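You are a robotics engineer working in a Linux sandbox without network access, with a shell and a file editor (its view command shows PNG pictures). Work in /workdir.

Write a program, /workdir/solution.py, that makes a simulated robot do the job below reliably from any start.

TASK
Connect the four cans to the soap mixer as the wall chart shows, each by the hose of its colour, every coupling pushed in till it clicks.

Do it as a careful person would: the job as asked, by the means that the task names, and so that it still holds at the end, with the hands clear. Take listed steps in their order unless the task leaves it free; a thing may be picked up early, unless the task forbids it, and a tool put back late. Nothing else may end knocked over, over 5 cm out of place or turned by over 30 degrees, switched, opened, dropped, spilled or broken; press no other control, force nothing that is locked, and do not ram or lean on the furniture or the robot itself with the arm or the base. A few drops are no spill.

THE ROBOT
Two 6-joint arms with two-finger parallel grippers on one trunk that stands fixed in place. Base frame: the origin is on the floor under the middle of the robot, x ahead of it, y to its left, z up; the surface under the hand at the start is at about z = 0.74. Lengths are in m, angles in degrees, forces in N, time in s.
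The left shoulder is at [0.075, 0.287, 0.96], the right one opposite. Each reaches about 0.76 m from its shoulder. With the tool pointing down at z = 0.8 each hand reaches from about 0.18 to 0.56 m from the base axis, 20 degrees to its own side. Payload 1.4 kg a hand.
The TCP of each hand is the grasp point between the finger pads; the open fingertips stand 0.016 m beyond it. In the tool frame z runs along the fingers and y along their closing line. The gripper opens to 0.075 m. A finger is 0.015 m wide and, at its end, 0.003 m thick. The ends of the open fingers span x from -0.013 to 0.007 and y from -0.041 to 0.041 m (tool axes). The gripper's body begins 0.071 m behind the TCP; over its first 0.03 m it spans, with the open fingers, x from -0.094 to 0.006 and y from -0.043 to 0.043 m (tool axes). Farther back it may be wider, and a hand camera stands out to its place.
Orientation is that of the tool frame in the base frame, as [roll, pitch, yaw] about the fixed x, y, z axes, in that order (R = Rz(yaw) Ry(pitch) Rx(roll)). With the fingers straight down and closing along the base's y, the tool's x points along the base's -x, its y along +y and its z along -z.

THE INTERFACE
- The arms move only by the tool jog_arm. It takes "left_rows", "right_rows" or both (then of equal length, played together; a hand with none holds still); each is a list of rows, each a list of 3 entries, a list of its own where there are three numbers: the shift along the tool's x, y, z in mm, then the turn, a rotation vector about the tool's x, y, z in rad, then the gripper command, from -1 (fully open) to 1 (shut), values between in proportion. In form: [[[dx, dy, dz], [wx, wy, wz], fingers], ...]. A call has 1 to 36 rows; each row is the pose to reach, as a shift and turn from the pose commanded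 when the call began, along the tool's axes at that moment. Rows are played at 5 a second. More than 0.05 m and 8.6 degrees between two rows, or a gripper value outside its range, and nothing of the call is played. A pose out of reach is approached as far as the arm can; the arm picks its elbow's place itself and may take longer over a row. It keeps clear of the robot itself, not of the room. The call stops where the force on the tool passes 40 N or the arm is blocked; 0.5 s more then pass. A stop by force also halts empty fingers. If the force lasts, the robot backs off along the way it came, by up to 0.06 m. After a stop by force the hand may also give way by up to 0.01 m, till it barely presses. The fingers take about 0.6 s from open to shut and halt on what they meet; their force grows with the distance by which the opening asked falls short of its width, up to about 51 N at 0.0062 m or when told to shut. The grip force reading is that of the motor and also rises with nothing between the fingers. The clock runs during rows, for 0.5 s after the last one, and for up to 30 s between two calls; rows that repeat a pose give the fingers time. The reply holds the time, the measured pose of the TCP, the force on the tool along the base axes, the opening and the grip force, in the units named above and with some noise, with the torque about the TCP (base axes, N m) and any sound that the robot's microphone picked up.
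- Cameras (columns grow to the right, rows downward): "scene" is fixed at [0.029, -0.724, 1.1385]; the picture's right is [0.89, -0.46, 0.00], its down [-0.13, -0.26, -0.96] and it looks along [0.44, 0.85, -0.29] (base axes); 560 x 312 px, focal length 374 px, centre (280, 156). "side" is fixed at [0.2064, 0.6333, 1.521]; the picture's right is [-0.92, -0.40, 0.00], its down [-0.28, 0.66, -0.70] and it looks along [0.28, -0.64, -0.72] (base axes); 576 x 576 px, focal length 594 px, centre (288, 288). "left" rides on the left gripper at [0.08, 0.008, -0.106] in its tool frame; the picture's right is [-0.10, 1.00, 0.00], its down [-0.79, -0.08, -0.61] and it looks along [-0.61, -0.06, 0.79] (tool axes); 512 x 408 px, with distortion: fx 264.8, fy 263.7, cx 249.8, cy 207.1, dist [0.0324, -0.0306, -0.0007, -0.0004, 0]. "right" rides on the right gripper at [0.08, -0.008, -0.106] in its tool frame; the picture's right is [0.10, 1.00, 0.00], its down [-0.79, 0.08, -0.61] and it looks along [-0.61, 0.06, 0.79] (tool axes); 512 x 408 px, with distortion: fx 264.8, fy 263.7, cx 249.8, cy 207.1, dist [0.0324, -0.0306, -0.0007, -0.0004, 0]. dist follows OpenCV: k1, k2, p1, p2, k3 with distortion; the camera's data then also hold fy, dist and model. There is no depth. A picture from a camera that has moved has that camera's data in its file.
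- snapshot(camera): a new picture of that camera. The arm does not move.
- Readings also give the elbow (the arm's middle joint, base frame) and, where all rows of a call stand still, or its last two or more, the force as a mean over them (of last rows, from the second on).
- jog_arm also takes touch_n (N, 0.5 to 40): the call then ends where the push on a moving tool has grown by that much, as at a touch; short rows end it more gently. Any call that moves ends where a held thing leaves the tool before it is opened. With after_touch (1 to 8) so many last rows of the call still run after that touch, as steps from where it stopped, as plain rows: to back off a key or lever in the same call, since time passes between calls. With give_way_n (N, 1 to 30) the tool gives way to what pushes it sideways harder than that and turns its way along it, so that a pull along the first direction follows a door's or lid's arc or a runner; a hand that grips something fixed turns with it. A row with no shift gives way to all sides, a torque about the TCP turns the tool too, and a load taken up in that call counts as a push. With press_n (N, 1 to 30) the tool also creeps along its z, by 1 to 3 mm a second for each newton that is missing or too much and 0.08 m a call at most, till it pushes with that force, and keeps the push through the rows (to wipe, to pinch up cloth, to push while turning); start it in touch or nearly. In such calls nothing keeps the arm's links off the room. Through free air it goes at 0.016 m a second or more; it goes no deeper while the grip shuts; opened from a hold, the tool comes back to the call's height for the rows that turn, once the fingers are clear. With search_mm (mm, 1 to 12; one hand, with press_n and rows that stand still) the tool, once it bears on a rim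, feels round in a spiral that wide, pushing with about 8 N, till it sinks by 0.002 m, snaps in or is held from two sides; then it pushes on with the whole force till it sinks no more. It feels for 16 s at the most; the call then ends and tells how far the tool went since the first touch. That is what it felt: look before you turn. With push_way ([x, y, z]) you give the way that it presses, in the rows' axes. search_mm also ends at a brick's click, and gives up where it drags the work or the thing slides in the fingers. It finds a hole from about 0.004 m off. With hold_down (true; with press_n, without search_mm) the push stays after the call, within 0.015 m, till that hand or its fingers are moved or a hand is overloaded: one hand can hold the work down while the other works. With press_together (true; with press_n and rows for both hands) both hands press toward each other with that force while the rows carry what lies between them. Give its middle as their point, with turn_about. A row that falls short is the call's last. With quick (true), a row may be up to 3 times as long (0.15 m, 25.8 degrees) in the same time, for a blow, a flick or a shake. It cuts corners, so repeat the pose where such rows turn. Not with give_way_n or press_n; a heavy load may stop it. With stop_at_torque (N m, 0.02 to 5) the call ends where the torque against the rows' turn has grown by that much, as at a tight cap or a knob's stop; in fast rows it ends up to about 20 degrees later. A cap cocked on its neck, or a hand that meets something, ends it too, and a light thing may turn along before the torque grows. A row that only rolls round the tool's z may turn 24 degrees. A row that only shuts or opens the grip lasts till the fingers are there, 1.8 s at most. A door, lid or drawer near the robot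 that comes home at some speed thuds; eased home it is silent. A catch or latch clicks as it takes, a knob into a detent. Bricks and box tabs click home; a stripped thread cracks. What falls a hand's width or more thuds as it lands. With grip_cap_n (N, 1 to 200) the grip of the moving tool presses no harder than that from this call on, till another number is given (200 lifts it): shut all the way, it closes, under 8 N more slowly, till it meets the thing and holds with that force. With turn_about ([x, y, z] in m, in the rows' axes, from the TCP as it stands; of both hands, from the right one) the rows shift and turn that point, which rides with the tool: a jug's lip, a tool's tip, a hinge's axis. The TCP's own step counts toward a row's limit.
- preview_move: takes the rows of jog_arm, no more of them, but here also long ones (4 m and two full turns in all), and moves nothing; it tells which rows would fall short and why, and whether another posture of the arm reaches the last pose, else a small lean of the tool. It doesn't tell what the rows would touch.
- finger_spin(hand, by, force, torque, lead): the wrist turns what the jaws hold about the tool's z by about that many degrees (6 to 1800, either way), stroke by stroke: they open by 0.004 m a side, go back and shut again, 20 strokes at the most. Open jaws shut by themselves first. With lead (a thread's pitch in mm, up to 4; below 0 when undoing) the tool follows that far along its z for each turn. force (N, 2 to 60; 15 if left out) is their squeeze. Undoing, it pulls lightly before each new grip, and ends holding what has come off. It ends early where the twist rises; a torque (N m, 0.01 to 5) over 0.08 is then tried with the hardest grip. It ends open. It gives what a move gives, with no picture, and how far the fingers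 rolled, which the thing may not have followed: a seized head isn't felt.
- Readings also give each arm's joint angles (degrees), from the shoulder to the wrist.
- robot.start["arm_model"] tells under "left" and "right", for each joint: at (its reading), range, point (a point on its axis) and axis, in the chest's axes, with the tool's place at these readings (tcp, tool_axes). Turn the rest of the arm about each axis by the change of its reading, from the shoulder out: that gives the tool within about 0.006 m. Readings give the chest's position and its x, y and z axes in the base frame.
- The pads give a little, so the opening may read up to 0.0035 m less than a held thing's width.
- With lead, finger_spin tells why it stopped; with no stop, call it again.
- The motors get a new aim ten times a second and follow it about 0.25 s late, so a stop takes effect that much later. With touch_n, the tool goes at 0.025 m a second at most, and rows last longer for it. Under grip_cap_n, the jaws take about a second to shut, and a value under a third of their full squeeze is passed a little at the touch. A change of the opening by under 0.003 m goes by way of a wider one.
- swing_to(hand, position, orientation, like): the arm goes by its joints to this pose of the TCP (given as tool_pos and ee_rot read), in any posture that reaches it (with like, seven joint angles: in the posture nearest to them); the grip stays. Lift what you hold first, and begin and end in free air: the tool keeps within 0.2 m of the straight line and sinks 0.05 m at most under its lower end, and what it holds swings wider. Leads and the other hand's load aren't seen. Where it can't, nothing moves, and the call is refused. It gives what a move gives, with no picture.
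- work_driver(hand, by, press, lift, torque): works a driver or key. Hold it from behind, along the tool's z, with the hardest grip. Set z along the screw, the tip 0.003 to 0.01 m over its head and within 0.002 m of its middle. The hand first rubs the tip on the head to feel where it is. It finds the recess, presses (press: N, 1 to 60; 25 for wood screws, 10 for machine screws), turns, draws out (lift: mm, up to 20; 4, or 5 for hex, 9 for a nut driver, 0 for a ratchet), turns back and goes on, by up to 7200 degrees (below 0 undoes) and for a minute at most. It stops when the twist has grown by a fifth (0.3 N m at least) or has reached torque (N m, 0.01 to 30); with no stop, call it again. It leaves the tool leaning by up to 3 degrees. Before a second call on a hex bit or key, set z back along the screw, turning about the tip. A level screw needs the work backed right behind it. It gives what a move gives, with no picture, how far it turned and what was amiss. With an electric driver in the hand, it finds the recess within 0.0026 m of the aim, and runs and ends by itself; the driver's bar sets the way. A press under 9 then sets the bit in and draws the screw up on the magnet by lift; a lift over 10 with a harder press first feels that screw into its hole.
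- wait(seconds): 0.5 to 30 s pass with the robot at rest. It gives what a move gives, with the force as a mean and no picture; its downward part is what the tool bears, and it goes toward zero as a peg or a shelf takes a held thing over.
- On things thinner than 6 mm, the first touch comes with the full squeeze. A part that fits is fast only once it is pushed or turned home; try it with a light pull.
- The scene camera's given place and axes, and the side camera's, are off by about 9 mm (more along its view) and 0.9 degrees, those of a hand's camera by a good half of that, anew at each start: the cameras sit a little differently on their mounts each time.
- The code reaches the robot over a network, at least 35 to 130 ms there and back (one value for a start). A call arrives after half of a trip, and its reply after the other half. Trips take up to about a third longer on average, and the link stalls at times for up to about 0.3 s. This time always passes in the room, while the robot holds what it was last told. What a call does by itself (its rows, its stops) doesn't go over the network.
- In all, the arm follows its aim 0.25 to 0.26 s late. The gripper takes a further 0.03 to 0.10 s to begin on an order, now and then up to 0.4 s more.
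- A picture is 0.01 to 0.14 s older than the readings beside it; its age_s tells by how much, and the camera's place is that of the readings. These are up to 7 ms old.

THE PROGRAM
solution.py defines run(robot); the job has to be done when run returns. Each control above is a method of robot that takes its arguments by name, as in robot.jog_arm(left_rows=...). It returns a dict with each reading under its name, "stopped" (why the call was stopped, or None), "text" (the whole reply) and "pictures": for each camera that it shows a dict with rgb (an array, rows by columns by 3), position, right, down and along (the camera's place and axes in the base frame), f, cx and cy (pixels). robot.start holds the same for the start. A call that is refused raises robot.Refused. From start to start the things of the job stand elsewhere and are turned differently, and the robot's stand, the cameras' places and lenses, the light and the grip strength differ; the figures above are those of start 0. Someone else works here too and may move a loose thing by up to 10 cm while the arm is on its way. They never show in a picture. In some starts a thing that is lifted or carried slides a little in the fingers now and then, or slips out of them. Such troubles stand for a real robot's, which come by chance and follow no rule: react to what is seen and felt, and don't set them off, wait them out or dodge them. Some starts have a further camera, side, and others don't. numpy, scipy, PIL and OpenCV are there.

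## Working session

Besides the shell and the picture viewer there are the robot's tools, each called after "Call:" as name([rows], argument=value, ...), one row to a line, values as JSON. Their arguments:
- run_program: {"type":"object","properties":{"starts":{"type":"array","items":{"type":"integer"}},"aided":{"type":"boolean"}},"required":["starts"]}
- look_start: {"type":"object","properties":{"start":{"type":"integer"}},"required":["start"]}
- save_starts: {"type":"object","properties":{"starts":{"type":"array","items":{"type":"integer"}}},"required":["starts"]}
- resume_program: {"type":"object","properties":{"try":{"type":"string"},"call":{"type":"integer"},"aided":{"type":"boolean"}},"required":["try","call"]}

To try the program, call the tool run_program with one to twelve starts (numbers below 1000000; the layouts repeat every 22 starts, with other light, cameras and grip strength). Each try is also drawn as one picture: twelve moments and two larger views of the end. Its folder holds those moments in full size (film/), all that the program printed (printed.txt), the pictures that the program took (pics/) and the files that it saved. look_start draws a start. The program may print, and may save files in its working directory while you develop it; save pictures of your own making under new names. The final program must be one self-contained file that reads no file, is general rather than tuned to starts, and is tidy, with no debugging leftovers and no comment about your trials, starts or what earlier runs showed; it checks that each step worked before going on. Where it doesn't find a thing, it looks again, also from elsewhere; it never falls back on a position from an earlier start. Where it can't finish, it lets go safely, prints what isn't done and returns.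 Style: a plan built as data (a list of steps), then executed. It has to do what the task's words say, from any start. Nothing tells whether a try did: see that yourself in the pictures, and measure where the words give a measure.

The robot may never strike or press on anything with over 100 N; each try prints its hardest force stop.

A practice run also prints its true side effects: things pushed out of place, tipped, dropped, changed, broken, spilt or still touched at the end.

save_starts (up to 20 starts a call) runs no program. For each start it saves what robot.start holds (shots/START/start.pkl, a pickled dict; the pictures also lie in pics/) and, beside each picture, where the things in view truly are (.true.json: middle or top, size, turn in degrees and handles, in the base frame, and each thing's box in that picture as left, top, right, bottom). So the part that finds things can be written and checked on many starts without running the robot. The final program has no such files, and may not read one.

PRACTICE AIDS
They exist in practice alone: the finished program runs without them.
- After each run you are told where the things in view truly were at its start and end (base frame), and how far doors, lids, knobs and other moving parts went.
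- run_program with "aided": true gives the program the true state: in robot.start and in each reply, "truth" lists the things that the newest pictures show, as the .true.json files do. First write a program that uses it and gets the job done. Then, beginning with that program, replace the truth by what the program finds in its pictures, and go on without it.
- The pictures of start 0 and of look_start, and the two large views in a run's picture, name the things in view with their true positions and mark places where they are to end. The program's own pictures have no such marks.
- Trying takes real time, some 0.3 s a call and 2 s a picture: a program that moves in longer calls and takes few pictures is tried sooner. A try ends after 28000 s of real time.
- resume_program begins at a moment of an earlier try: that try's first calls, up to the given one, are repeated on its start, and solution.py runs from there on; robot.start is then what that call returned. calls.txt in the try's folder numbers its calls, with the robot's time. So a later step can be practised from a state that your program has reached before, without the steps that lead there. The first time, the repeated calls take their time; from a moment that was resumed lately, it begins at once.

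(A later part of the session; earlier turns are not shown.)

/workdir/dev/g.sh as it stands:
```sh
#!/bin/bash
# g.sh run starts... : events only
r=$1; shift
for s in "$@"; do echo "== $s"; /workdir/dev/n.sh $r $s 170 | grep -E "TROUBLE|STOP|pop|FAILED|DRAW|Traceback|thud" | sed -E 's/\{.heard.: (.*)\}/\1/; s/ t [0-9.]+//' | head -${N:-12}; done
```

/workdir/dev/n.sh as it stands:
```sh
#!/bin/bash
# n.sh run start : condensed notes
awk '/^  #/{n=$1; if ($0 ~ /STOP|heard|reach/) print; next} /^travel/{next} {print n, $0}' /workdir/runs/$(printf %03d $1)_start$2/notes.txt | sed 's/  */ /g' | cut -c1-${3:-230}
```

```bash
cd /workdir; cat src/50_job* src/60_run*
```

```text
# ---------------------------------------------------------------- the job

GRASP_OPENING, HOSE_OPENING = 0.03, 0.02
HOVER = 0.06
ATTEMPTS = 10
PLUG_HOLD = hold_of(47 * DEG, ahead=0.0105)
# Views of the rack for the left arm (mirrored for the right): target (x, y, z), distance, heading, tilt.
SURVEY = (((WALL_X, 0.0, 0.24), 0.5, -15, 55), ((0.0, 0.15, PORT_Z), 0.44, -10, 32), ((0.0, 0.25, PORT_Z), 0.38, 0, 12),
          ((0.0, 0.19, PORT_Z), 0.3, -25, 48), ((0.0, 0.2, PORT_Z), 0.3, 25, 48), ((0.0, 0.03, PORT_Z), 0.26, 0, 52))


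@dataclass
class Grasp:
    """A way to take a coupling from the bench."""
    arm: Arm
    held: Coupling
    roll: float = 0.0

    def pose(self, coupling, height=0.0):
        lying = Coupling(coupling.centre, level(heading_of(coupling.axis)))
        up = lying.frame() @ [0, -np.sin(self.roll), np.cos(self.roll)]
        return pose_for(self.held, lying.moved(height * up), self.roll)


class Job:
    """The steps of the job and what they have found out."""

    def __init__(self, robot):
        readings = dict(robot.start)
        self.robot = robot
        self.arms = [Arm(robot, readings, side) for side in ("left", "right")]
        self.first_views = [View(picture) for picture in robot.start["pictures"].values()]
        place, self.can_colours = guess_rack(self.first_views)
        self.room = Room(self.arms, Rack(place))
        self.rack_views, self.chart, self.order = [], None, list(COLOURS)
        self.bench_views, self.used_spots = [], {port: [] for port in range(len(PORT_Y))}
        self.tried_ports = set()

    @property
    def rack(self):
        return self.room.rack

    def nearest_arms(self, point):
        """Both arms, the one that is better placed for that point first."""
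        return sorted(self.arms, key=lambda arm: np.linalg.norm(point - arm.kinematics.point[0])
                      + 0.12 * (arm in self.room.parked))

    def ports_with(self, colour):
        return [port for port, plugged in self.room.plugged.items() if plugged == colour]

    # ---- finding the rack

    def find_rack(self):
        """Measures the rack's place and the arms' errors from views of the ports."""
        for arm in self.arms:
            self.room.park(arm)
        rough, self.can_colours = guess_rack(self.first_views + [arm.look() for arm in self.arms])
        self.room.rack, sightings = Rack(rough), []
        note("rough", rough, self.can_colours)  # dev
        for arm in self.nearest_arms(self.rack.origin):
            views, mounted = [], False
            for (x, y, z), distance, heading, tilt in SURVEY:
                view = self.room.look_at([arm], self.rack.point(x, y * arm.sign, z), distance,
                                         self.rack.heading + heading * arm.sign * DEG, tilt * DEG, gap=0.045)
                if view:
                    views.append(view)
                    mounted = mounted or len(views) > 1 and arm.calibrate_mount(views)
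                    sightings += self.sight_ports(arm, view, np.array(rough), sightings)
            note("mounted", mounted, arm.offsets / DEG, self.rack.origin, self.rack.heading / DEG)  # dev
            self.rack_views += views
        if len({port for _, _, ports in sightings for port in ports}) < len(PORT_Y) - 1:
            raise Failed("the ports of the cans and the mixer were not found")

    def sight_ports(self, arm, view, rough, sightings):
        """Finds the ports in a view, first the cans' and then all, and calibrates anew with them."""
        ports = {}
        for indices, reach in ((CAN_PORTS, 0.08), (range(len(PORT_Y)), 0.02)):
            arm.place_camera(view, arm.offsets)
            if ports or reach > 0.02 or any(other is arm for other, _, _ in sightings):
                found = {k: find_port(view, self.rack, k, reach, self.can_colours.get(k)) for k in indices}
                ports.update({k: pixel for k, pixel in found.items() if pixel is not None})
            if ports:
                self.room.rack = calibrate(self.arms, rough, sightings + [(arm, view, ports)])
        note("ports", sorted(ports))  # dev
        return [(arm, view, ports)] if ports else []

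    def read_chart(self):
        self.chart = chart_ports(self.rack_views, self.rack)
        for arm, turn in itertools.product(self.arms, (0, 20 * DEG)):
            if not self.chart:
                for target, distance in (((WALL_X, -0.05, 0.25), 0.42), ((0.0, 0.0, 0.085), 0.28)):
                    view = self.room.look_at([arm], self.rack.point(*target), distance,
                                             self.rack.heading - arm.sign * turn, 50 * DEG)
                    self.rack_views += [view] if view else []
                self.chart = chart_ports(self.rack_views, self.rack)
        if not self.chart:
            raise Failed("the wall chart could not be read")

    # ---- finding couplings

    def view_bench(self, target, distance, heading, tilt, arms=None):
        view = self.room.look_at(arms or self.nearest_arms(target), target, distance, heading, tilt)
        self.bench_views += [view] if view else []
        return view

    def loose_couplings(self, view, colour):
        """The couplings of that colour in a view that are not plugged in."""
        seats = [self.rack.seat(port).centre for port in self.ports_with(colour)]

        def possible(point):
            x, y, _ = self.rack.local(point)
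            return -0.4 < x < -0.01 and abs(y) < 0.55 and all(
                np.linalg.norm(view.pixel(point) - view.pixel(seat)) > 0.015 * view.scale(seat) for seat in seats)

        return find_couplings(view, colour, possible) if view else []

    def order_hoses(self):
        """Puts the hoses nearest the rack first, since plugged ones would bar the way to them."""
        views = [self.view_bench(self.rack.point(-0.15, y, 0), 0.38, self.rack.heading, 0.0) for y in (-0.22, 0.22)]
        depths = {colour: [-self.rack.local(found.centre)[0] for view in views for found in self.loose_couplings(view, colour)]
                  for colour in COLOURS}
        note("depths", {c: np.round(d, 2) for c, d in depths.items()})  # dev
        self.order = sorted(COLOURS, key=lambda colour: np.mean(depths[colour] or [0.2]))

    def sightings_of(self, colour, side):
        """Looks over the bench from ever more places, and yields what looks like the hose's end on that side."""
        plugged = self.ports_with(colour)
        expected = PORT_Y[plugged[0]] + 0.35 * side if plugged else 0.25 * side
        places = sorted((-0.3, -0.1, 0.1, 0.3), key=lambda y: abs(y - expected))
        looks = [(-0.15, np.clip(expected, -0.25, 0.25), 0.38, 0, 0)]
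        looks += [(x, y, 0.28, turn, tilt) for turn, tilt in ((0, 0), (45, 25)) for y in places for x in (-0.09, -0.23)]
        for x, y, distance, turn, tilt in looks:
            heading = self.rack.heading - np.sign(y) * turn * DEG
            view = self.view_bench(self.rack.point(x, y, 0), distance, heading, tilt * DEG)
            found = self.loose_couplings(view, colour)[:2]
            if not plugged:
                outward = side * self.rack.axes[:, 1]
                found = [c for c in found if len(found) > 1 or c.axis @ outward > -0.3]
                found = sorted(found, key=lambda c: -c.along(0.1) @ outward)[:1]
            yield from found

    def locate(self, colour, port, side, hint):
        """The loose coupling for that port, measured from close by."""
        for guess in itertools.chain([hint] if hint else [], self.sightings_of(colour, side)):
            grasp = self.plug_grasp(guess, port) or self.any_grasp(guess)
            arms = sorted(self.nearest_arms(guess.centre), key=lambda arm: not grasp or arm is not grasp.arm)
            heading = heading_of(-grasp.pose(guess)[1][:, 0]) if grasp else self.rack.heading
            view = self.view_bench(guess.centre, 0.21, heading, 5 * DEG, arms)
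            for found in sorted(self.loose_couplings(view, colour), key=lambda c: np.linalg.norm(c.centre - guess.centre)):
                coupling, quality = fit_coupling(view, colour, found, (0.006, 0.006, 0.002, 0.2, 0.06), 0.004)
                check("located", coupling, colour, "q %.2f" % quality)  # dev
                if quality > 0.4 and np.linalg.norm(coupling.centre - guess.centre) < 0.15:
                    return Coupling(coupling.centre, level(heading_of(coupling.axis)))
        raise Failed(f"no loose {colour} coupling was found")

    def clutter(self, colour, coupling, along, across, height=0.0):
        """The share of a patch round a coupling that other hoses may cross up to that height, by the newest view."""
        x, y = np.meshgrid(np.arange(*along, 0.003), np.arange(-across, across, 0.003))
        points = coupling.centre + np.dstack([x, y]) @ coupling.frame()[:, :2].T
        for view in self.bench_views[:-5:-1]:
            if view.shows(points).all():
                layers = points.reshape(-1, 3) + np.arange(0, height + 0.001, 0.01)[:, None, None] * UP
                return view.sample(view.other_hoses(colour), layers).max(0).mean()
        return 0.1

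    # ---- choosing how to take it

    def before_port(self, port, gap, aside=0.0, above=0.0):
        return self.rack.point(-gap, PORT_Y[port] + aside, PORT_Z + above)

    def plug_axes(self, arm, held, port, most_slant=4, most_roll=None):
        """The tool's axes at which an arm can plug in what it holds, or None. A port bears a little slant."""
        most_roll = self.roll_limit(port) if most_roll is None else most_roll
        rolls = sorted(range(-most_roll, most_roll + 1, 15), key=abs)
        for roll, slant in itertools.product(rolls, (2, 4, 0, 6, -2, 8, -4)):
            axes = pose_for(held.turned(-slant * DEG, up=-UP), self.rack.seat(port), roll * DEG)[1]
            poses = (plugging_pose(arm, held, axes, self.before_port(port, gap)) for gap in (SHOULDER - NIPPLE_END, 0.06))
            if abs(slant - 2) <= most_slant - 2 and all(self.room.reach(arm, pose, 2 * RADIUS, PORT_GAP) is not None for pose in poses):
                return axes
        return None

    @functools.cache
    def roll_limit(self, port):
        """How far (degrees) a hand may be rolled at that port: a little, unless neither arm reaches it so."""
        return next((roll + 15 for roll in range(0, 76, 15) for arm in self.arms
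                     if self.plug_axes(arm, PLUG_HOLD, port, most_roll=roll) is not None), 90)

    def serves(self, arm, port):
        return self.plug_axes(arm, PLUG_HOLD, port) is not None

    def can_take(self, grasp, coupling, margin=5 * DEG):
        return all(self.room.reach(grasp.arm, grasp.pose(coupling, height), GRASP_OPENING, 0.004, margin) is not None
                   for height in (0.0, HOVER))

    def plug_grasp(self, coupling, port):
        """A grasp with which a coupling can go straight into that port, or None."""
        holds = ((45 * DEG, 0.007), (47 * DEG, 0.0105))
        for (tilt, ahead), roll, arm in itertools.product(holds, np.radians([0, 8, -8]), self.nearest_arms(self.rack.port(port))):
            grasp = Grasp(arm, hold_of(tilt, roll, ahead=ahead), roll)
            if self.can_take(grasp, coupling):
                if self.plug_axes(arm, coupling.seen_from(grasp.pose(coupling)), port) is not None:
                    return grasp
        return None

    def any_grasp(self, coupling):
        """A grasp with which a coupling can be laid elsewhere, or None."""
        ways = itertools.product(np.arange(-15, 46, 15) * DEG, np.arange(-32, 33, 8) * DEG, (1, -1))
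        ways = sorted(ways, key=lambda way: abs(way[0]) + 3 * abs(way[1]) - 0.1 * way[2])
        grasps = (Grasp(arm, hold_of(*way), way[1]) for way in ways for arm in self.nearest_arms(coupling.centre))
        return next((grasp for grasp in grasps if self.can_take(grasp, coupling)), None)

    def spot_cost(self, spot, coupling, colour, port):
        """How awkward it is to lay a coupling at a spot: far, against its hose, among others, or tried before."""
        way = spot.centre - coupling.centre
        return (4 * np.linalg.norm(way) - 2 * way @ coupling.axis
                + 0.4 * abs(turn_between(spot.axis, coupling.axis, UP))
                + 0.2 * abs(turn_between(spot.axis, self.rack.inward, UP))
                + 2 * np.linalg.norm(spot.centre - self.before_port(port, 0.1))
                + 8 * self.clutter(colour, spot, (-0.06, 0.035), 0.028)
                + sum(np.linalg.norm(spot.centre - used) < 0.05 for used in self.used_spots[port]))

    def choose_spot(self, arm, colour, port, coupling):
        """Where and how to lay a held coupling so that it can be taken for that port, or at least is nearer to it."""
        grasps = [Grasp(other, hold_of(46 * DEG)) for other in self.arms if self.serves(other, port)]
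        places = itertools.product(np.arange(-0.24, -0.09, 0.02), np.arange(-0.34, 0.35, 0.02), range(-90, 91, 30))
        spots = [Coupling(self.rack.point(x, y, RADIUS), level(self.rack.heading + turn * DEG)) for x, y, turn in places]
        anchors = [self.before_port(other, 0.08) for other in self.ports_with(colour)]
        spots = [spot for spot in spots if np.linalg.norm(spot.centre - coupling.centre) < 0.2
                 and all(np.linalg.norm(spot.along(-0.06) - anchor) < 0.37 for anchor in anchors)]
        fallback = None
        for spot in sorted(spots, key=lambda spot: self.spot_cost(spot, coupling, colour, port)):
            if self.can_take(Grasp(arm, arm.held), spot):
                sprung = Coupling(spot.centre, unit(spot.axis + 0.4 * coupling.axis))
                if any(all(self.can_take(grasp, lying, 10 * DEG) for lying in (spot, sprung)) for grasp in grasps):
                    return spot
                fallback = fallback or spot
        if not fallback:
            raise Failed(f"there is no place to lay the {colour} coupling")
        return fallback

    # ---- handling it

    def hover(self, grasp, coupling, opening):
        grasp.arm.opening = opening
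        self.room.go(grasp.arm, grasp.arm.joints_for(grasp.pose(coupling, HOVER)))

    def close_on(self, grasp, coupling):
        """Lowers the fingers round a coupling and shuts them."""
        arm = grasp.arm
        arm.settle(grasp.pose(coupling, 0.018), 0.0015)
        arm.lower(grasp.pose(coupling))
        arm.grip(0.0)
        held = coupling.seen_from(arm.pose())
        arm.held = Coupling(held.centre * [1, 0, 1], unit(held.axis * [1, 0, 1]))
        note("gripped", arm.read("gripper_width"), "off plan", (held.centre - grasp.held.centre) @ grasp.held.frame(-UP) * 1000)  # dev

    def pick(self, grasp, coupling, colour):
        """Takes a coupling up, looking at it again on the way down."""
        arm, seen = grasp.arm, False
        note("GRASP", colour, arm.side, "tilt %.0f way %d roll %.0f" % (np.arcsin(grasp.held.axis[2] * -np.sign(grasp.held.axis[0])) / DEG, -np.sign(grasp.held.axis[0]), grasp.roll / DEG), self.rack.local(coupling.centre), "%.0f" % (wrap(heading_of(coupling.axis) - self.rack.heading) / DEG))  # dev
        self.hover(grasp, coupling, GRASP_OPENING)
        for height, reach in ((0.045, 0.007), (0.02, 0.004)):
            arm.settle(grasp.pose(coupling, height), 0.003)
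            fitted, quality = fit_coupling(arm.look(), colour, coupling, (0.0015, 0.003, 0.002, 0.04, 0.02), reach)
            check("hover", fitted, colour, "q %.2f" % quality)  # dev
            if quality > 0.4:
                coupling, seen = fitted, True
        if not seen:
            raise Failed(f"the {colour} coupling is no longer seen at its place")
        self.close_on(grasp, coupling)
        arm.check_grip()
        self.lift(grasp, coupling, colour)

    def lift(self, grasp, coupling, colour):
        """Lifts a gripped coupling, unless another hose is pinched with it or rises with it."""
        arm, caught = grasp.arm, 1
        for height in (HOVER, HOVER + 0.025, HOVER + 0.05) if arm.read("gripper_width") < 0.0185 else ():
            arm.settle(grasp.pose(coupling, height), 0.02, step=0.012)
            arm.check_grip()
            caught &= hoses_across(arm.look(), colour, arm.held.carried_to(arm.pose()))
            note("caught", caught.sum())  # dev
            if caught.sum() < 60:
                return
        raise Tangled(f"another hose hangs on the {colour} coupling")

    def lay(self, arm, spot):
        note("LAY", self.rack.local(spot.centre), "%.0f" % (wrap(heading_of(spot.axis) - self.rack.heading) / DEG))  # dev
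        grasp = Grasp(arm, arm.held)
        self.room.travel(arm, arm.joints_for(grasp.pose(spot, HOVER)))
        arm.settle(grasp.pose(spot, 0.015), 0.004)
        arm.lower(grasp.pose(spot, 0.003))
        self.release(arm, HOVER * UP)

    def release(self, arm, way):
        arm.grip(GRASP_OPENING)
        arm.held = None
        arm.shift(way, step=0.012)

    def drag(self, grasp, piece, way):
        """Takes a piece of hose and, if it alone is in the fingers, moves it gently; tells whether it did."""
        self.hover(grasp, piece, HOSE_OPENING)
        self.close_on(grasp, piece)
        alone = 0.002 < grasp.arm.read("gripper_width") < 0.0055
        note("DRAW", alone, self.rack.local(piece.centre), way @ self.rack.axes)  # dev
        if alone:
            grasp.arm.move(grasp.pose(piece.moved(0.15 * way), 0.006))
            grasp.arm.move(grasp.pose(piece.moved(way), 0.006), step=0.01, touch_n=8)
        self.release(grasp.arm, HOVER * UP)
        return alone

    def draw_out(self, coupling, colour):
        """Draws a coupling by its hose to where it lies free and in reach. Returns it there, or None."""
        def cost(way):
            moved = coupling.moved(0.75 * way)
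            x, y, _ = self.rack.local(moved.centre)
            off_middle = np.hypot(x + 0.17, 0.3 * y)
            return self.clutter(colour, moved, (-0.02, 0.035), 0.025) + off_middle + 0.5 * way @ coupling.axis

        view = self.view_bench(coupling.along(-0.08), 0.28, self.rack.heading, 0.0) or self.bench_views[-1]
        ways = sorted((0.08 * level(heading_of(-coupling.axis) + turn * DEG) for turn in range(-75, 76, 25)), key=cost)
        for piece in follow_hose(view, colour, coupling):
            grasp = self.clutter(colour, piece, (-0.018, 0.004), 0.013, 0.03) < 0.03 and self.any_grasp(piece)
            way = next((way for way in ways[:4] if grasp and self.can_take(grasp, piece.moved(way))), None)
            if way is not None and self.drag(grasp, piece, way):
                return coupling.moved(0.75 * way)
        note("NO DRAW")  # dev
        return None

    def sight_past(self, arm, axes, gap, target):
        """A view in which the held coupling, that far from the face, covers a target on the face; or None."""
        inward = self.rack.inward
        pose = plugging_pose(arm, arm.held, axes, target - gap * inward)
        for _ in range(2):
            coupling, sight = arm.held.carried_to(pose), pose[1] @ (arm.held.centre - arm.mount[0])
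            covered = coupling.centre + sight * ((target - coupling.centre) @ inward) / (sight @ inward)
            pose = plugging_pose(arm, arm.held, axes, coupling.along(NIPPLE_END) + target - covered)
        joints = self.room.reach(arm, pose, 2 * RADIUS, PORT_GAP, 2 * DEG)
        if joints is None:
            return None
        self.room.travel(arm, joints)
        arm.settle(pose, 0.003, tries=1)
        arm.check_grip()
        return arm.look()

    def find_mouth(self, arm, axes, port, side):
        """Where the port lies for this arm in this posture."""
        for aside in (-0.04 * side, 0.04 * side):
            view = self.sight_past(arm, axes, 0.06, self.before_port(port, 0.0, aside, 0.02))
            pixel = view and find_port(view, self.rack, port, 0.015, self.can_colours.get(port))
            if pixel is not None:
                return view.on_plane(pixel, self.rack.origin, self.rack.inward)
        return self.rack.port(port)

    def measure_hold(self, arm, axes, colour, port, side):
        """Measures how the coupling sits in the fingers, against a plain part of the face."""
        for aside in (-0.026 * side, 0.026 * side):
            view = self.sight_past(arm, axes, 0.045, self.before_port(port, 0.0, aside, -0.012))
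            if view:
                check("kept", arm.held.carried_to(arm.pose()), colour)  # dev
                held = fit_held(view, colour, arm.held, arm.pose())
                if not held:
                    raise Failed(f"the {colour} coupling has turned in the fingers")
                check("in hand", held.carried_to(arm.pose()), colour, "tip change", (held.along(NIPPLE_END) - arm.held.along(NIPPLE_END)) @ arm.held.frame(-UP) * 1000)  # dev
                arm.held = held
                return

    def plug(self, arm, axes, colour, port, side):
        """Pushes the held coupling into a port till it clicks, and lets go."""
        inward, mouth = self.rack.inward, self.find_mouth(arm, axes, port, side)
        note("mouth", (mouth - self.rack.port(port)) @ self.rack.axes * 1000)  # dev
        self.measure_hold(arm, axes, colour, port, side)
        axes = self.plug_axes(arm, arm.held, port, most_slant=8)
        if axes is None:
            raise Failed(f"the {colour} coupling sits askew in the fingers")
        arm.settle(plugging_pose(arm, arm.held, axes, mouth - 0.035 * inward), 0.005, step=0.01)
        arm.settle(plugging_pose(arm, arm.held, axes, mouth - 0.006 * inward - 0.001 * UP), 0.0015, step=0.006)
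        probe = Probe(arm, self.rack)
        self.tried_ports.add(port)
        probe.plug(self.rack.local(mouth))
        self.leave_port(probe, colour, port)

    def leave_port(self, probe, colour, port):
        """Lets go of a coupling that is in its port, and checks that it has clicked."""
        arm = probe.arm
        if probe.clicked:
            self.room.plugged[port] = colour
        if probe.clicked or probe.place()[0] > -0.002:
            self.release(arm, self.way_off(arm, arm.pose(), arm.held))
        if not probe.clicked:
            raise Failed(f"the {colour} coupling did not click")

    def way_off(self, arm, pose, held):
        """The shift that takes the open fingers off a coupling in its port: up and, where there is room, back."""
        way, back = 0.035 * pose[1] @ held.frame(-UP)[:, 2], -0.02 * self.rack.inward
        ways = [way + back + aside * self.rack.axes[:, 1] for aside in (0, 0.015, -0.015, 0.03, -0.03)]
        return next((way for way in ways if self.room.reach(arm, shifted(pose, way), 2 * RADIUS, PORT_GAP, 0) is not None), way)

    def push_again(self, colour, port):
        """Pushes home a coupling that was left hanging in its port; tells whether there was one."""
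        arm = next((arm for arm in self.nearest_arms(self.rack.port(port)) if self.serves(arm, port)), None)
        view = arm and self.view_bench(self.rack.seat(port).centre, 0.22, self.rack.heading, 15 * DEG, [arm])
        coupling = self.seen_in_port(view, colour, port)
        if not coupling:
            self.tried_ports.discard(port)
            return False
        note("AGAIN", port)  # dev
        axes = self.plug_axes(arm, PLUG_HOLD, port)
        pose, arm.opening = plugging_pose(arm, PLUG_HOLD, axes, coupling.along(NIPPLE_END)), GRASP_OPENING
        self.room.go(arm, arm.joints_for(shifted(pose, self.way_off(arm, pose, PLUG_HOLD))))
        arm.settle(pose, 0.0015, step=0.008)
        arm.grip(0.0)
        arm.held = PLUG_HOLD
        probe = Probe(arm, self.rack)
        with suppress(Failed):
            arm.check_grip()
            probe.push_home(probe.place())
        self.leave_port(probe, colour, port)
        return True

    def put_down(self):
        """Lowers what a hand still holds to the bench and lets go of it."""
        for arm in self.arms:
            if arm.held:
                x, _, z = self.rack.local(arm.pose()[0])
                with suppress(Failed):
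                    if z > 0.03:
                        arm.shift(min(-0.11 - x, 0) * self.rack.inward, step=0.012)
                        arm.lower(shifted(arm.pose(), (0.025 - z) * UP))
                with suppress(Failed):
                    self.release(arm, 0.05 * UP)

    def connect(self, colour, port, side):
        """Plugs the hose's end on that side (1 left, -1 right) into a port, laying it elsewhere first if need be."""
        hint, troubles, draws, tangled = None, [], 0, False
        for _ in range(ATTEMPTS):
            if port in self.tried_ports and self.push_again(colour, port):
                return
            coupling = hint = self.locate(colour, port, side, hint)
            covered = draws < 2 and self.clutter(colour, coupling, (-0.016, 0.025), 0.017) > 0.06
            grasp = len(troubles) % 3 < 2 and self.plug_grasp(coupling, port) or self.any_grasp(coupling)
            try:
                drawn = (tangled or covered or not grasp) and self.draw_out(coupling, colour)
                tangled = False
                if drawn:
                    hint, draws = drawn, draws + 1
                    continue
                if not grasp:
                    raise Failed(f"the {colour} coupling is out of reach")
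                self.pick(grasp, coupling, colour)
                axes = self.plug_axes(grasp.arm, grasp.arm.held, port, most_slant=6)
                if axes is not None:
                    self.plug(grasp.arm, axes, colour, port, side)
                    return
                hint, troubles = self.choose_spot(grasp.arm, colour, port, coupling), []
                self.used_spots[port].append(hint.centre)
                self.lay(grasp.arm, hint)
            except Failed as failure:
                note("TROUBLE", failure)  # dev
                troubles.append(failure)
                tangled = isinstance(failure, Tangled)
                if grasp and grasp.arm.held:
                    hint = None
                self.put_down()
        raise Failed(troubles[-1] if troubles else "it could not be taken in a way that fits the port")

    def seen_in_port(self, view, colour, port):
        """The coupling of that colour that a view shows in a port, or None."""
        seat = self.rack.seat(port)
        if not view or not view.shows(seat.centre).all():
            return None
        fitted, quality = fit_coupling(view, colour, seat, (0.004, 0.004, 0.001, 0.02, 0.02), 0.01)
        check("seat", fitted, colour, port, "q %.2f" % quality, (fitted.centre - seat.centre) @ self.rack.axes * 1000)  # dev
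        return fitted if quality > 0.4 else None

    def inspect(self):
        """Looks whether the couplings are still in their ports, and forgets those that are not."""
        unseen = set(self.room.plugged)
        for (turn, tilt), port in itertools.product(((0, 5), (35, 20), (-35, 20)), sorted(unseen)):
            if port in unseen:
                target = self.rack.point(-0.02, 0.8 * PORT_Y[port], PORT_Z)
                view = self.view_bench(target, 0.3, self.rack.heading + turn * DEG, tilt * DEG)
                nearby = [other for other in unseen if abs(PORT_Y[other] - PORT_Y[port]) < 0.2]
                unseen -= {other for other in nearby if self.seen_in_port(view, self.room.plugged[other], other)}
        for port in unseen:
            del self.room.plugged[port]

    def clear_hands(self):
        self.put_down()
        for arm in self.arms:
            self.room.park(arm)

# ---------------------------------------------------------------- the plan

ROUNDS = 3
# A step is (what it does, action, arguments).
PREPARATION = [("find the cans and the mixer", Job.find_rack, ()),
               ("read the wall chart", Job.read_chart, ()),
               ("look at the hoses", Job.order_hoses, ())]
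INSPECTION = [("look whether all couplings are in place", Job.inspect, ())]
ENDING = [("take the hands away", Job.clear_hands, ())]


def hose_steps(job):
    """A step for each coupling that is not yet plugged in."""
    steps = []
    for colour in job.order:
        can = next(port for port, can_colour in job.can_colours.items() if can_colour == colour)
        side = np.sign(PORT_Y[can])
        for name, port, end in (("its can", can, side), ("the mixer", job.chart[colour], -side)):
            if port not in job.room.plugged:
                steps.append((f"plug the {colour} hose into {name}", Job.connect, (colour, port, end)))
    return steps


def execute(job, plan):
    """Carries out the steps; returns why each one that failed did so."""
    failures = {}
    for what, action, arguments in plan:
        note("STEP", what)  # dev
        try:
            action(job, *arguments)
        except (Failed, job.robot.Refused) as failure:
            note("FAILED", failure)  # dev
            failures[what] = failure
    return failures


def connect_all(job):
    """Plugs in what is open and inspects it, round after round; returns what stays undone, and why."""
    failures = {}
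    for _ in range(ROUNDS):
        failures = execute(job, hose_steps(job) + INSPECTION)
        failures = {**{what: "it is not seen in its port" for what, _, _ in hose_steps(job)}, **failures}
        if not failures:
            break
    return failures


def run(robot):
    job = Job(robot)
    for step in PREPARATION:
        failures = execute(job, [step])
        if failures:
            failures["connect the hoses"] = "the preparation failed"
            break
    else:
        failures = connect_all(job)
    for what, why in {**failures, **execute(job, ENDING)}.items():
        print(f"Not done: {what} ({why}).")
```

```bash
cd /workdir/dev; ./g.sh 18 8 30
```

```text
== 8
#201 TROUBLE the green coupling did not click
#210 FAILED the green coupling did not click
 #353 r 26 [ 27.3 6.1 -94.8] [0.1938, -0.4805, 0.8298] F [2.3, -1.0, -0.2] w 0.075 STOP stopped in row 6 (right hand): the arm was blocked (arm near the robot's b
#353 FAILED the right arm was stopped on its way
#452 TROUBLE the green coupling did not click
#461 FAILED the green coupling did not click
#562 TROUBLE the green coupling did not click
#571 FAILED the green coupling did not click
== 30
#203 TROUBLE the green coupling did not click
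#212 FAILED the green coupling did not click
#452 DRAW True [-0.056 -0.353 0.009] [-0.08 0.005 0. ]
 #454 r 9 [ 47.2 -59.8 9.6] {'touch_n': 8} [0.2301, -0.5254, 0.7611] F [-2.9, 4.1, 2.1] w 0.0044 STOP stopped in row 3 (right hand): the force on the tool changed
#466 DRAW True [-0.057 -0.353 0.009] [-0.072 0.035 0. ]
 #468 r 9 [ 63.9 -36.9 14.4] {'touch_n': 8} [0.2314, -0.5227, 0.7611] F [-1.8, 0.5, 7.9] w 0.0041 STOP stopped in row 4 (right hand): the force on the tool change
#482 DRAW True [-0.059 -0.352 0.009] [-0.073 0.033 0. ]
 #484 r 9 [ 64. -35.6 15.2] {'touch_n': 8} [0.2309, -0.5224, 0.7607] F [-2.1, 2.0, 1.7] w 0.0043 STOP stopped in row 2 (right hand): the force on the tool changed
#495 DRAW True [-0.061 -0.352 0.009] [-0.073 0.033 0. ]
 #497 r 9 [ 63.9 -37. 14.7] {'touch_n': 8} [0.2298, -0.5203, 0.7613] F [-2.3, 1.7, 7.5] w 0.0041 STOP stopped in row 3 (right hand): the force on the tool changed
#511 DRAW True [-0.061 -0.352 0.009] [-0.073 0.033 0. ]
 #513 r 9 [ 62.7 -37.5 15.4] {'touch_n': 8} [0.2291, -0.5182, 0.7615] F [-2.1, 2.2, 5.8] w 0.0041 STOP stopped in row 3 (right hand): the force on the tool change
```

```bash
cd /workdir; cat src/00_head.py src/10_geometry.py src/30_arm.py src/45_push.py
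```

```text
"""Connects the four cans to the soap mixer, each by the hose of its colour, as the wall chart shows.

Lengths are in m and angles in rad. A pose is a pair (position, axes) in the base frame.
"""
import functools
import itertools
from contextlib import suppress
from dataclasses import dataclass

import cv2
import numpy as np
from scipy.spatial.transform import Rotation

DEG = np.pi / 180
UP = np.array([0.0, 0.0, 1.0])
BENCH_Z = 0.74

# Each hose's hue and its tolerance (degrees), least saturation, and least brightness as a share of the picture's.
COLOURS = {"yellow": (49, 13, 0.52, 0.85), "blue": (216, 16, 0.42, 0.3),
           "red": (359, 10, 0.42, 0.3), "green": (133, 21, 0.38, 0.3)}

# The rack's frame: x into the front faces, y to the left of the mixer's middle, z up from the bench.
PORT_Y = (0.315, 0.185, 0.075, 0.025, -0.025, -0.075, -0.185, -0.315)
PORT_Z = 0.055
CAN_PORTS, MIXER_PORTS = (0, 1, 6, 7), (2, 3, 4, 5)
WALL_X = 0.21

# A coupling's outline as (place along its axis, radius), from its middle towards the nipple.
RADIUS, REAR, SHOULDER, NIPPLE_END = 0.009, -0.009, 0.0135, 0.0265
BODY = ((0.0145, 0.007), (0.013, 0.0086), (0.0105, 0.0091), (-0.009, 0.0091), (-0.0125, 0.0087), (-0.0165, 0.0062))
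TAPER = ((-0.0165, 0.0062), (-0.0265, 0.004))
HOSE_END = ((-0.0265, 0.0028), (-0.04, 0.0028))
NIPPLE = ((SHOULDER, 0.0041), (0.025, 0.0041), (NIPPLE_END, 0.003))
EDGE_BLOOM = 0.25  # pixels by which a coloured outline looks too wide

FULL_OPENING = 0.075
FINGERTIP = np.array([0.007, 0.0, 0.016])
# A finger's outline as (x, z) in the tool frame and its thickness there.
FINGER = np.array([(7, 16, 3), (-3, 16, 3), (-20, -3, 5), (-40, -24, 9), (-60, -37, 14), (-78, -42, 16),
                   (-94, -46, 18), (7, -12, 7), (7, -50, 23), (7, -66, 23)]) / 1000


class Failed(Exception):
    """A step did not work."""


class Tangled(Failed):
    """A coupling cannot be moved without another hose."""


# ---------------------------------------------------------------- geometry

def unit(v):
    return np.asarray(v, float) / np.linalg.norm(v)


def rot(vector):
    return cv2.Rodrigues(np.asarray(vector, float))[0]


def rotvec(matrix):
    return Rotation.from_matrix(matrix).as_rotvec()


def cross(a, b):
    return np.array([a[1] * b[2] - a[2] * b[1], a[2] * b[0] - a[0] * b[2], a[0] * b[1] - a[1] * b[0]])


def wrap(angle):
    return (angle + np.pi) % (2 * np.pi) - np.pi


def level(heading):
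    return np.array([np.cos(heading), np.sin(heading), 0.0])


def heading_of(way):
    return np.arctan2(way[1], way[0])


def turn_between(a, b, axis):
    return np.arctan2(cross(a, b) @ axis, a @ b - (a @ axis) * (b @ axis))


def solve(misses, start, rounds=5, outlier=3.0):
    """The likeliest unknowns, where they and their misses are given in standard deviations (Gauss-Newton)."""
    values = np.array(start, float)
    steps = 1e-3 * np.eye(len(values))
    for number in range(rounds):
        now = misses(values)
        slopes = np.column_stack([misses(values + step) - now for step in steps]) / 1e-3
        weighted = slopes.T / (1 + (now / outlier) ** 2 * (number >= rounds - 3))
        values -= np.linalg.solve(weighted @ slopes + np.eye(len(values)), weighted @ now + values)
    return values


FINGERS_DOWN = np.diag([-1.0, 1.0, -1.0])


def tool_axes(heading, tilt, roll=0.0):
    """Fingers raised from straight down by tilt towards heading, then rolled about that heading."""
    return rot([0, 0, heading]) @ rot([roll, 0, 0]) @ rot([0, -tilt, 0]) @ FINGERS_DOWN


class Kinematics:
    """Forward and inverse kinematics of one arm, from the model that the robot gives."""
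    JOINTS = [0, 1, 3, 4, 5, 6]

    def __init__(self, start, side):
        model = start["arm_model"][side]
        origin, chest = np.array(start["chest position"]), np.array(start["chest axes"])
        self.at = np.radians(model["at"])[self.JOINTS]
        self.limits = np.radians(model["range"])[self.JOINTS]
        self.point = origin + np.array(model["point"])[self.JOINTS] @ chest
        self.axis = np.array([unit(a) for a in np.array(model["axis"])[self.JOINTS] @ chest])
        self.tcp = origin + np.array(model["tcp"]) @ chest
        self.axes = Rotation.from_matrix((np.array(model["tool_axes"]) @ chest).T).as_matrix()
        self.wrist = self.point[5] + self.axis[5] * ((self.point[4] - self.point[5]) @ self.axis[5])
        self.wrist_in_tool = self.axes.T @ (self.wrist - self.tcp)
        self.base_shift = np.zeros(3)

    def chain(self, joints):
        """The tool's position and axes, and a point and the axis of each joint."""
        turn, shift, points, axes = np.eye(3), self.base_shift, [], []
        for point, axis, change in zip(self.point, self.axis, joints - self.at):
            points.append(turn @ point + shift)
            axes.append(turn @ axis)
            step = rot(axis * change)
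            turn, shift = turn @ step, turn @ (point - step @ point) + shift
        return turn @ self.tcp + shift, turn @ self.axes, points, axes

    def forward(self, joints):
        return self.chain(joints)[:2]

    def inverse(self, pose):
        """The joint angles with the elbow up, or None where the pose is too far away."""
        point, axis = self.point, self.axis
        wrist = pose[0] + pose[1] @ self.wrist_in_tool - self.base_shift
        swivel = turn_between(cross(axis[1], UP), wrist - point[0], axis[0])
        back = rot(-axis[0] * swivel)
        wrist, rest = point[0] + back @ (wrist - point[0]), back @ pose[1] @ self.axes.T
        pitch = turn_between(axis[5], rest @ axis[5], axis[1])
        pitched = rot(axis[1] * pitch)
        yaw = turn_between(axis[5], pitched.T @ rest @ axis[5], axis[4])
        roll = turn_between(axis[4], rot(-axis[4] * yaw) @ pitched.T @ rest @ axis[4], axis[5])
        goal = wrist - pitched @ (self.wrist - point[3]) - point[1]
        upper, fore = point[2] - point[1], point[3] - point[2]
        cosine = (goal @ goal - upper @ upper - fore @ fore) / (2 * np.sqrt((upper @ upper) * (fore @ fore)))
        if abs(cosine) > 0.998:
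            return None
        elbow = np.arccos(cosine) - turn_between(upper, fore, axis[1])
        shoulder = turn_between(upper + rot(axis[1] * elbow) @ fore, goal, axis[1])
        middle = self.limits.mean(1)
        return middle + wrap(self.at + [swivel, shoulder, elbow, pitch - shoulder - elbow, yaw, roll] - middle)

    def margin(self, joints):
        """How far the joints are from their limits, and the elbow from being nearly stretched."""
        bend = turn_between(self.point[2] - self.point[1], self.point[3] - self.point[2], self.axis[1])
        return min(*(joints - self.limits[:, 0]), *(self.limits[:, 1] - joints), bend + joints[2] - self.at[2] - 18 * DEG)


class Rack:
    """The tray with the cans and the mixer, standing at (x, y, z, heading)."""

    def __init__(self, place):
        self.origin, self.heading = np.array(place[:3]), place[3]
        self.axes = rot([0, 0, self.heading])
        self.inward = self.axes[:, 0]

    def point(self, x, y, z):
        return self.origin + np.stack(np.broadcast_arrays(x, y, z), -1) @ self.axes.T

    def local(self, points):
        return (points - self.origin) @ self.axes

    def port(self, index):
        return self.point(0.0, PORT_Y[index], PORT_Z)

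    def seat(self, index):
        """A coupling that is home in that port."""
        return Coupling(self.port(index) - SHOULDER * self.inward, self.inward)


@dataclass
class Coupling:
    """A coupling's middle and the way in which its nipple points."""
    centre: np.ndarray
    axis: np.ndarray

    def along(self, distance):
        return self.centre + distance * self.axis

    def moved(self, shift):
        return Coupling(self.centre + shift, self.axis)

    def turned(self, pitch, heading=0.0, up=UP):
        return Coupling(self.centre, self.frame(up) @ rot([0, -pitch, heading])[:, 0])

    def frame(self, up=UP):
        side = unit(cross(up, self.axis))
        return np.column_stack([self.axis, side, cross(self.axis, side)])

    def surface(self, outline):
        angles = np.arange(0, 360, 15) * DEG
        points = [(place, radius * np.cos(a), radius * np.sin(a)) for place, radius in outline for a in angles]
        return self.centre + np.array(points) @ self.frame().T

    def seen_from(self, pose):
        return Coupling((self.centre - pose[0]) @ pose[1], self.axis @ pose[1])

    def carried_to(self, pose):
        return Coupling(pose[0] + pose[1] @ self.centre, pose[1] @ self.axis)


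def hold_of(tilt, roll=0.0, way=1, ahead=0.007):
    """A coupling in the tool frame, as fingers at that tilt and roll take it from the bench.

    Its nipple points away from the camera (way 1) or towards it (-1); its middle lies ahead of the fingertips.
    """
    forward, down = np.array([-np.cos(tilt), 0, np.sin(tilt)]), np.array([np.sin(tilt), 0, np.cos(tilt)])
    lowest = 0.0075 if tilt > 40 * DEG or roll else 0.006
    depth = (lowest - 0.01 * abs(np.sin(roll))) / np.cos(roll) + min(0.01 * np.sin(tilt), 0)
    return Coupling(FINGERTIP - depth * down + ahead * forward, way * forward)


def pose_for(held, goal, roll=0.0):
    """The tool's pose that brings a held coupling to goal, with the hand rolled about it from upright."""
    axes = goal.frame() @ rot([roll, 0, 0]) @ held.frame(-UP).T
    return goal.centre - axes @ held.centre, axes


def pose_with_tip(held, axes, tip):
    """The tool's pose with these axes that brings the end of a held coupling's nipple to tip."""
    return tip - axes @ held.along(NIPPLE_END), axes


def shifted(pose, shift):
    return pose[0] + shift, pose[1]


# ---------------------------------------------------------------- the arms

JOINT_PLAY = np.radians([0.15, 0.12, 0.12, 0.2, 0.2, 0.2])
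JOINT_OFFSET = np.radians([0.6, 0.5, 0.6, 2.8, 2.8, 2.8])
JOINT_STIFFNESS = np.array([250, 250, 250, 22, 22, 22])  # N m per rad
JOINT_SAG = np.array([0, 0.022, 0, 0.093, 0, 0])  # rad per m of the hand's lever
ROWS_PER_CALL, ROW_SHIFT, ROW_TURN = 26, 0.03, 6 * DEG
PALM = np.array(list(itertools.product((0.007, -0.094), (-0.045, 0.045), (-0.056, -0.1))))


def finger_points(opening):
    """The corners of both fingers in the tool frame."""
    x, z, thickness = FINGER.T
    finger = np.vstack([np.column_stack([x, opening / 2 + outer * thickness, z]) for outer in (0, 1)])
    return finger, finger * [1, -1, 1]


def hand_balls(opening):
    """The hand as balls (x, y, z, radius) in the tool frame, the fingers' corners first."""
    body = itertools.product((0.006, -0.044, -0.094), (-0.043, 0, 0.043), (-0.071, -0.1), [0])
    motor = [(-0.044, 0, z, 0.034) for z in (-0.11, -0.14, -0.17)]
    camera = [(0.087, 0.008, -0.115, 0.019), (0.087, -0.008, -0.115, 0.019), (0.04, 0, -0.12, 0.012)]
    return np.vstack([np.pad(np.vstack(finger_points(opening)), ((0, 0), (0, 1))), list(body), motor, camera])


class Arm:
    """One arm with its gripper and camera. Its poses are true ones: the readings plus the joints' errors."""

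    def __init__(self, robot, readings, side):
        self.robot, self.readings, self.side = robot, readings, side
        self.sign = 1 if side == "left" else -1
        self.kinematics = Kinematics(robot.start, side)
        self.offsets, self.opening, self.held = np.zeros(6), FULL_OPENING, None
        camera, (position, axes) = View(robot.start["pictures"][side]), self.read_pose()
        self.mount = (camera.position - position) @ axes, axes.T @ camera.axes

    def call(self, tool, **arguments):
        reply = getattr(self.robot, tool)(**arguments)
        self.readings.update(reply)
        return reply

    def read(self, name):
        return np.array(self.readings[f"{self.side}_{name}"], float)

    def read_pose(self):
        return self.read("tool_pos"), Rotation.from_euler("xyz", self.read("ee_rot"), degrees=True).as_matrix()

    def read_joints(self):
        """The joint readings, refined by the finer reading of the tool's pose."""
        joints, (position, axes) = np.radians(self.read("joint angles"))[Kinematics.JOINTS], self.read_pose()
        tcp, tool, points, ways = self.kinematics.chain(joints)
        jacobian = np.hstack([np.cross(ways, tcp - np.array(points)), 0.1 * np.array(ways)]).T
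        miss = np.r_[position + self.kinematics.base_shift - tcp, 0.1 * rotvec(axes @ tool.T)]
        return joints + np.linalg.solve(jacobian.T @ jacobian + 1e-4 * np.eye(6), jacobian.T @ miss)

    def sag(self, joints):
        """How far the joints give under the hand's weight."""
        position, axes, points, ways = self.kinematics.chain(joints)
        return JOINT_SAG * (np.cross(ways, position + axes @ [-0.03, 0, -0.1] - np.array(points)) @ -UP)

    def joints(self):
        joints = self.read_joints() + self.offsets
        return joints + self.sag(joints + self.sag(joints))

    def as_read(self, joints):
        return joints - self.sag(joints) - self.offsets

    def set_errors(self, offsets, tcp_error):
        """Sets the joints' offsets, and how far the TCP lies from its reading in the first posture."""
        model, self.offsets = self.kinematics, offsets
        model.base_shift = model.base_shift + model.tcp + tcp_error - model.forward(model.at + offsets)[0]

    def pose(self):
        return self.kinematics.forward(self.joints())

    def margin(self, joints):
        return min(self.kinematics.margin(joints), self.kinematics.margin(joints - self.offsets))

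    def balls(self, joints, opening):
        """The hand, the wrist and the forearm as centres and radii."""
        position, axes, points, ways = self.kinematics.chain(joints)
        hand, wrist = hand_balls(opening), position + axes @ self.kinematics.wrist_in_tool
        links = [wrist + reach * self.sign * ways[4] for reach in (0.04, 0.075)] + list(np.linspace(*points[2:4], 5))
        return np.vstack([position + hand[:, :3] @ axes.T, links]), np.r_[hand[:, 3], [0.038] * len(links)]

    def follow(self, path, hold=1, asked=None, **options):
        """Moves through these joint angles, with the fingers at self.opening. Returns the last reply.

        asked tells the joint angles last asked for, where a push keeps the arm away from them.
        """
        fingers = float(np.clip(1 - 2 * self.opening / FULL_OPENING, -1, 1))
        poses = [self.kinematics.forward(self.as_read(joints)) for joints in path + path[-1:] * hold]
        for first in range(0, len(poses), ROWS_PER_CALL):
            position, axes = self.kinematics.forward(self.read_joints() if asked is None else self.as_read(asked))
            rows = [[(1000 * (p - position) @ axes).tolist(), rotvec(axes.T @ r).tolist(), fingers]
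                    for p, r in poses[first:first + ROWS_PER_CALL]]
            reply = self.call("jog_arm", **{f"{self.side}_rows": rows}, **options)
            if reply["stopped"]:
                break
        return reply

    def joints_for(self, pose):
        joints = self.kinematics.inverse(pose)
        if joints is None:
            raise Failed(f"a place is out of the {self.side} arm's reach")
        return joints

    def line(self, pose, step):
        """Joint angles along the straight line to that pose."""
        position, axes = self.pose()
        shift, turn = pose[0] - position, rotvec(pose[1] @ axes.T)
        count = 1 + int(max(np.linalg.norm(shift) / step, np.linalg.norm(turn) / ROW_TURN))
        return [self.joints_for((position + shift * share, rot(turn * share) @ axes))
                for share in np.arange(1, count + 1) / count]

    def sweep(self, start, end):
        """Joint angles evenly between start and end, close enough for rows."""
        poses = [self.kinematics.forward(joints) for joints in np.linspace(start, end, 7)]
        count = max(max(np.linalg.norm(b[0] - a[0]) / ROW_SHIFT, np.linalg.norm(rotvec(a[1].T @ b[1])) / ROW_TURN)
                    for a, b in zip(poses, poses[1:]))
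        return list(np.linspace(start, end, int(6 * count) + 2)[1:])

    def move(self, pose, step=0.02, **options):
        return self.follow(self.line(pose, step), **options)

    def shift(self, way, step=0.02, **options):
        position, axes = self.pose()
        return self.move((position + way, axes), step, **options)

    def settle(self, pose, tolerance, step=0.02, tries=3):
        """Moves to a pose in free air and makes up for what the soft joints fall short."""
        for _ in range(tries):
            if self.move(pose, step)["stopped"]:
                raise Failed(f"the {self.side} hand met something")
            if np.linalg.norm(self.pose()[0] - pose[0]) < tolerance:
                return

    def lower(self, pose):
        """Goes slowly down to a pose just over the bench, and eases off where the bench comes sooner."""
        force = self.read("wrist_force")[2]
        self.move(pose, 0.005)
        if self.pose()[0][2] > pose[0][2] + 0.0015 and self.read("wrist_force")[2] < force + 5:
            self.move(pose)
        for _ in range(3):
            if self.read("wrist_force")[2] > force + 8:
                self.shift(0.0012 * UP)

    def grip(self, opening):
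        self.opening = opening
        self.follow([self.joints()], hold=3)

    def check_grip(self):
        if self.read("gripper_width") < 0.012:
            raise Failed(f"the coupling is not between the {self.side} fingers")

    def place_camera(self, view, errors):
        position, axes = self.kinematics.forward(view.joints + errors)
        view.position, view.axes = position + axes @ self.mount[0], axes @ self.mount[1]

    def look(self):
        view = View(self.call("snapshot", camera=self.side)["pictures"][self.side])
        view.joints = self.joints() - self.offsets
        view.position, view.axes = self.mount
        for finger in finger_points(self.read("gripper_width")):
            for part in (finger[finger[:, 2] > -0.025], finger[finger[:, 2] < -0.011]):
                cv2.fillConvexPoly(view.hidden, cv2.convexHull(np.int32(np.round(view.pixel(part)))), 1)
        cv2.fillConvexPoly(view.hidden, cv2.convexHull(np.int32(view.pixel(PALM))), 1)
        self.place_camera(view, self.offsets)
        return view

    def calibrate_mount(self, views):
        """Finds where the camera sits on the gripper from the open fingertips; tells whether that worked."""
        view, (position, axes) = views[-1], self.mount
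        tips = FINGERTIP + np.outer([-1, 1], [0, self.read("gripper_width") / 2 + 0.0015, 0])
        brightness = np.max([v.rgb.max(2) for v in views], 0)

        def tip_pixels(change):
            view.position, view.axes = position + change[:3], rot(change[3:]) @ axes
            return view.pixel(tips)

        seen = [find_fingertip(brightness, guess) for guess in tip_pixels(np.zeros(6))]
        if any(tip is None for tip in seen):
            return False
        spread = np.repeat([0.004, 0.006], 3)
        scaled = solve(lambda values: (tip_pixels(values * spread) - seen).ravel() / 0.3, np.zeros(6))
        if scaled @ scaled > 28:
            return False
        self.mount = position + (scaled * spread)[:3], rot((scaled * spread)[3:]) @ axes
        return True


def port_misses(view, rack, ports):
    """How far the ports seen (index: pixel) lie from where the rack has them, in standard deviations."""
    places = np.array([rack.port(index) for index in ports])
    deviation = 0.3 + 0.0005 * view.scale(places)
    return ((view.pixel(places) - list(ports.values())) / deviation[:, None]).ravel()


def calibrate(arms, rough_place, sightings):
    """Fits the rack's place and the arms' errors to sightings (arm, view, ports). Returns the rack."""
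    spread = np.concatenate([[0.03, 0.03, 0.002, 5 * DEG]] + [JOINT_OFFSET, [0.004] * 3] * len(arms)
                            + [JOINT_PLAY] * len(sightings))

    def unpack(scaled):
        change, errors, plays = np.split(scaled * spread, [4, 4 + 9 * len(arms)])
        for arm, error in zip(arms, errors.reshape(-1, 9)):
            arm.set_errors(error[:6], error[6:])
        for (arm, view, _), play in zip(sightings, plays.reshape(-1, 6)):
            arm.place_camera(view, arm.offsets + play)
        return Rack(rough_place + change)

    def misses(scaled):
        rack = unpack(scaled)
        return np.concatenate([port_misses(view, rack, ports) for _, view, ports in sightings])

    return unpack(solve(misses, np.zeros(len(spread))))



# ---------------------------------------------------------------- feeling for a port

SWEEP = 0.012
SWEEP_HEIGHTS = np.r_[np.arange(3.2, -7, -0.8), np.arange(9, 0, -0.8)] / 1000
# Each push (N) with how much deeper it aims.
PUSHES = ((5, 0.003), (10, 0.003), (14, 0.003), (17, 0.002), (20, 0.002), (23, 0.001), (26, 0.001))


class Probe:
    """Leads a held coupling's nipple over the rack's face and into a port. Places are in the rack's frame.

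    The soft joints are asked to go beyond their place by just so much that the nipple pushes straight ahead.
    """

    def __init__(self, arm, rack):
        self.arm, self.rack = arm, rack
        self.axes, self.asked = arm.pose()[1], arm.joints()
        self.clicked = False

    def place(self):
        return self.rack.local(self.arm.held.carried_to(self.arm.pose()).along(NIPPLE_END))

    def lead(self, place, push, rows=2):
        """Takes the nipple to that place, pushing inward with that force (N); returns where it got to."""
        arm, tip = self.arm, self.rack.point(*place)
        joints = arm.joints_for(plugging_pose(arm, arm.held, self.axes, tip))
        _, _, points, ways = arm.kinematics.chain(joints)
        joints = joints + np.cross(ways, tip - np.array(points)) @ (push * self.rack.inward) / JOINT_STIFFNESS
        rows = max(rows, len(arm.sweep(self.asked, joints)))
        reply = arm.follow(list(np.linspace(self.asked, joints, rows + 1)[1:]), hold=0, asked=self.asked)
        self.asked = arm.joints() if reply["stopped"] else joints
        self.clicked |= "snap" in str(reply.get("heard"))
        probed(self, place, push)  # dev
        arm.check_grip()
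        return self.place()

    def creep(self, push, limit):
        """Follows a light push or pull till the nipple is held up or has passed that depth; returns its place."""
        aim = self.place()
        for _ in range(8):
            place = self.lead(aim, push, 3)
            if abs(place[0] - aim[0]) < 0.0015 or (place[0] - limit) * push > 0:
                break
            aim[0] = place[0]
        return place

    def catches(self, mouth):
        """Yields the places where the nipple sinks in: at once, or as it sweeps over the port, ever lower."""
        face, last = self.creep(6, 0.007), None
        if face[0] > 0.005:
            yield face
        for number, height in enumerate(SWEEP_HEIGHTS):
            place = self.lead((face[0], mouth[1] + SWEEP * (-1) ** number, mouth[2] + height), 3, 6)
            if last is not None and abs(place[1] - last[1]) < 0.75 * SWEEP:
                yield (place + last) / 2
                place = None
            last = place

    def push_home(self, hole):
        """Pushes ever harder till the coupling clicks, then eases off; tells whether it clicked."""
        depth = hole[0]
        for push, deeper in PUSHES:
            depth = self.lead((depth + deeper, *hole[1:]), push)[0]
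            if self.clicked:
                break
        self.lead((depth - 0.003, *hole[1:]), 0, 4)
        return self.clicked

    def plug(self, mouth):
        """Plugs the coupling in. One that does not click is drawn out again, if it comes lightly."""
        if not any(self.push_home(hole) for hole in itertools.islice(self.catches(mouth), 3)):
            self.creep(-5, -0.008)
```

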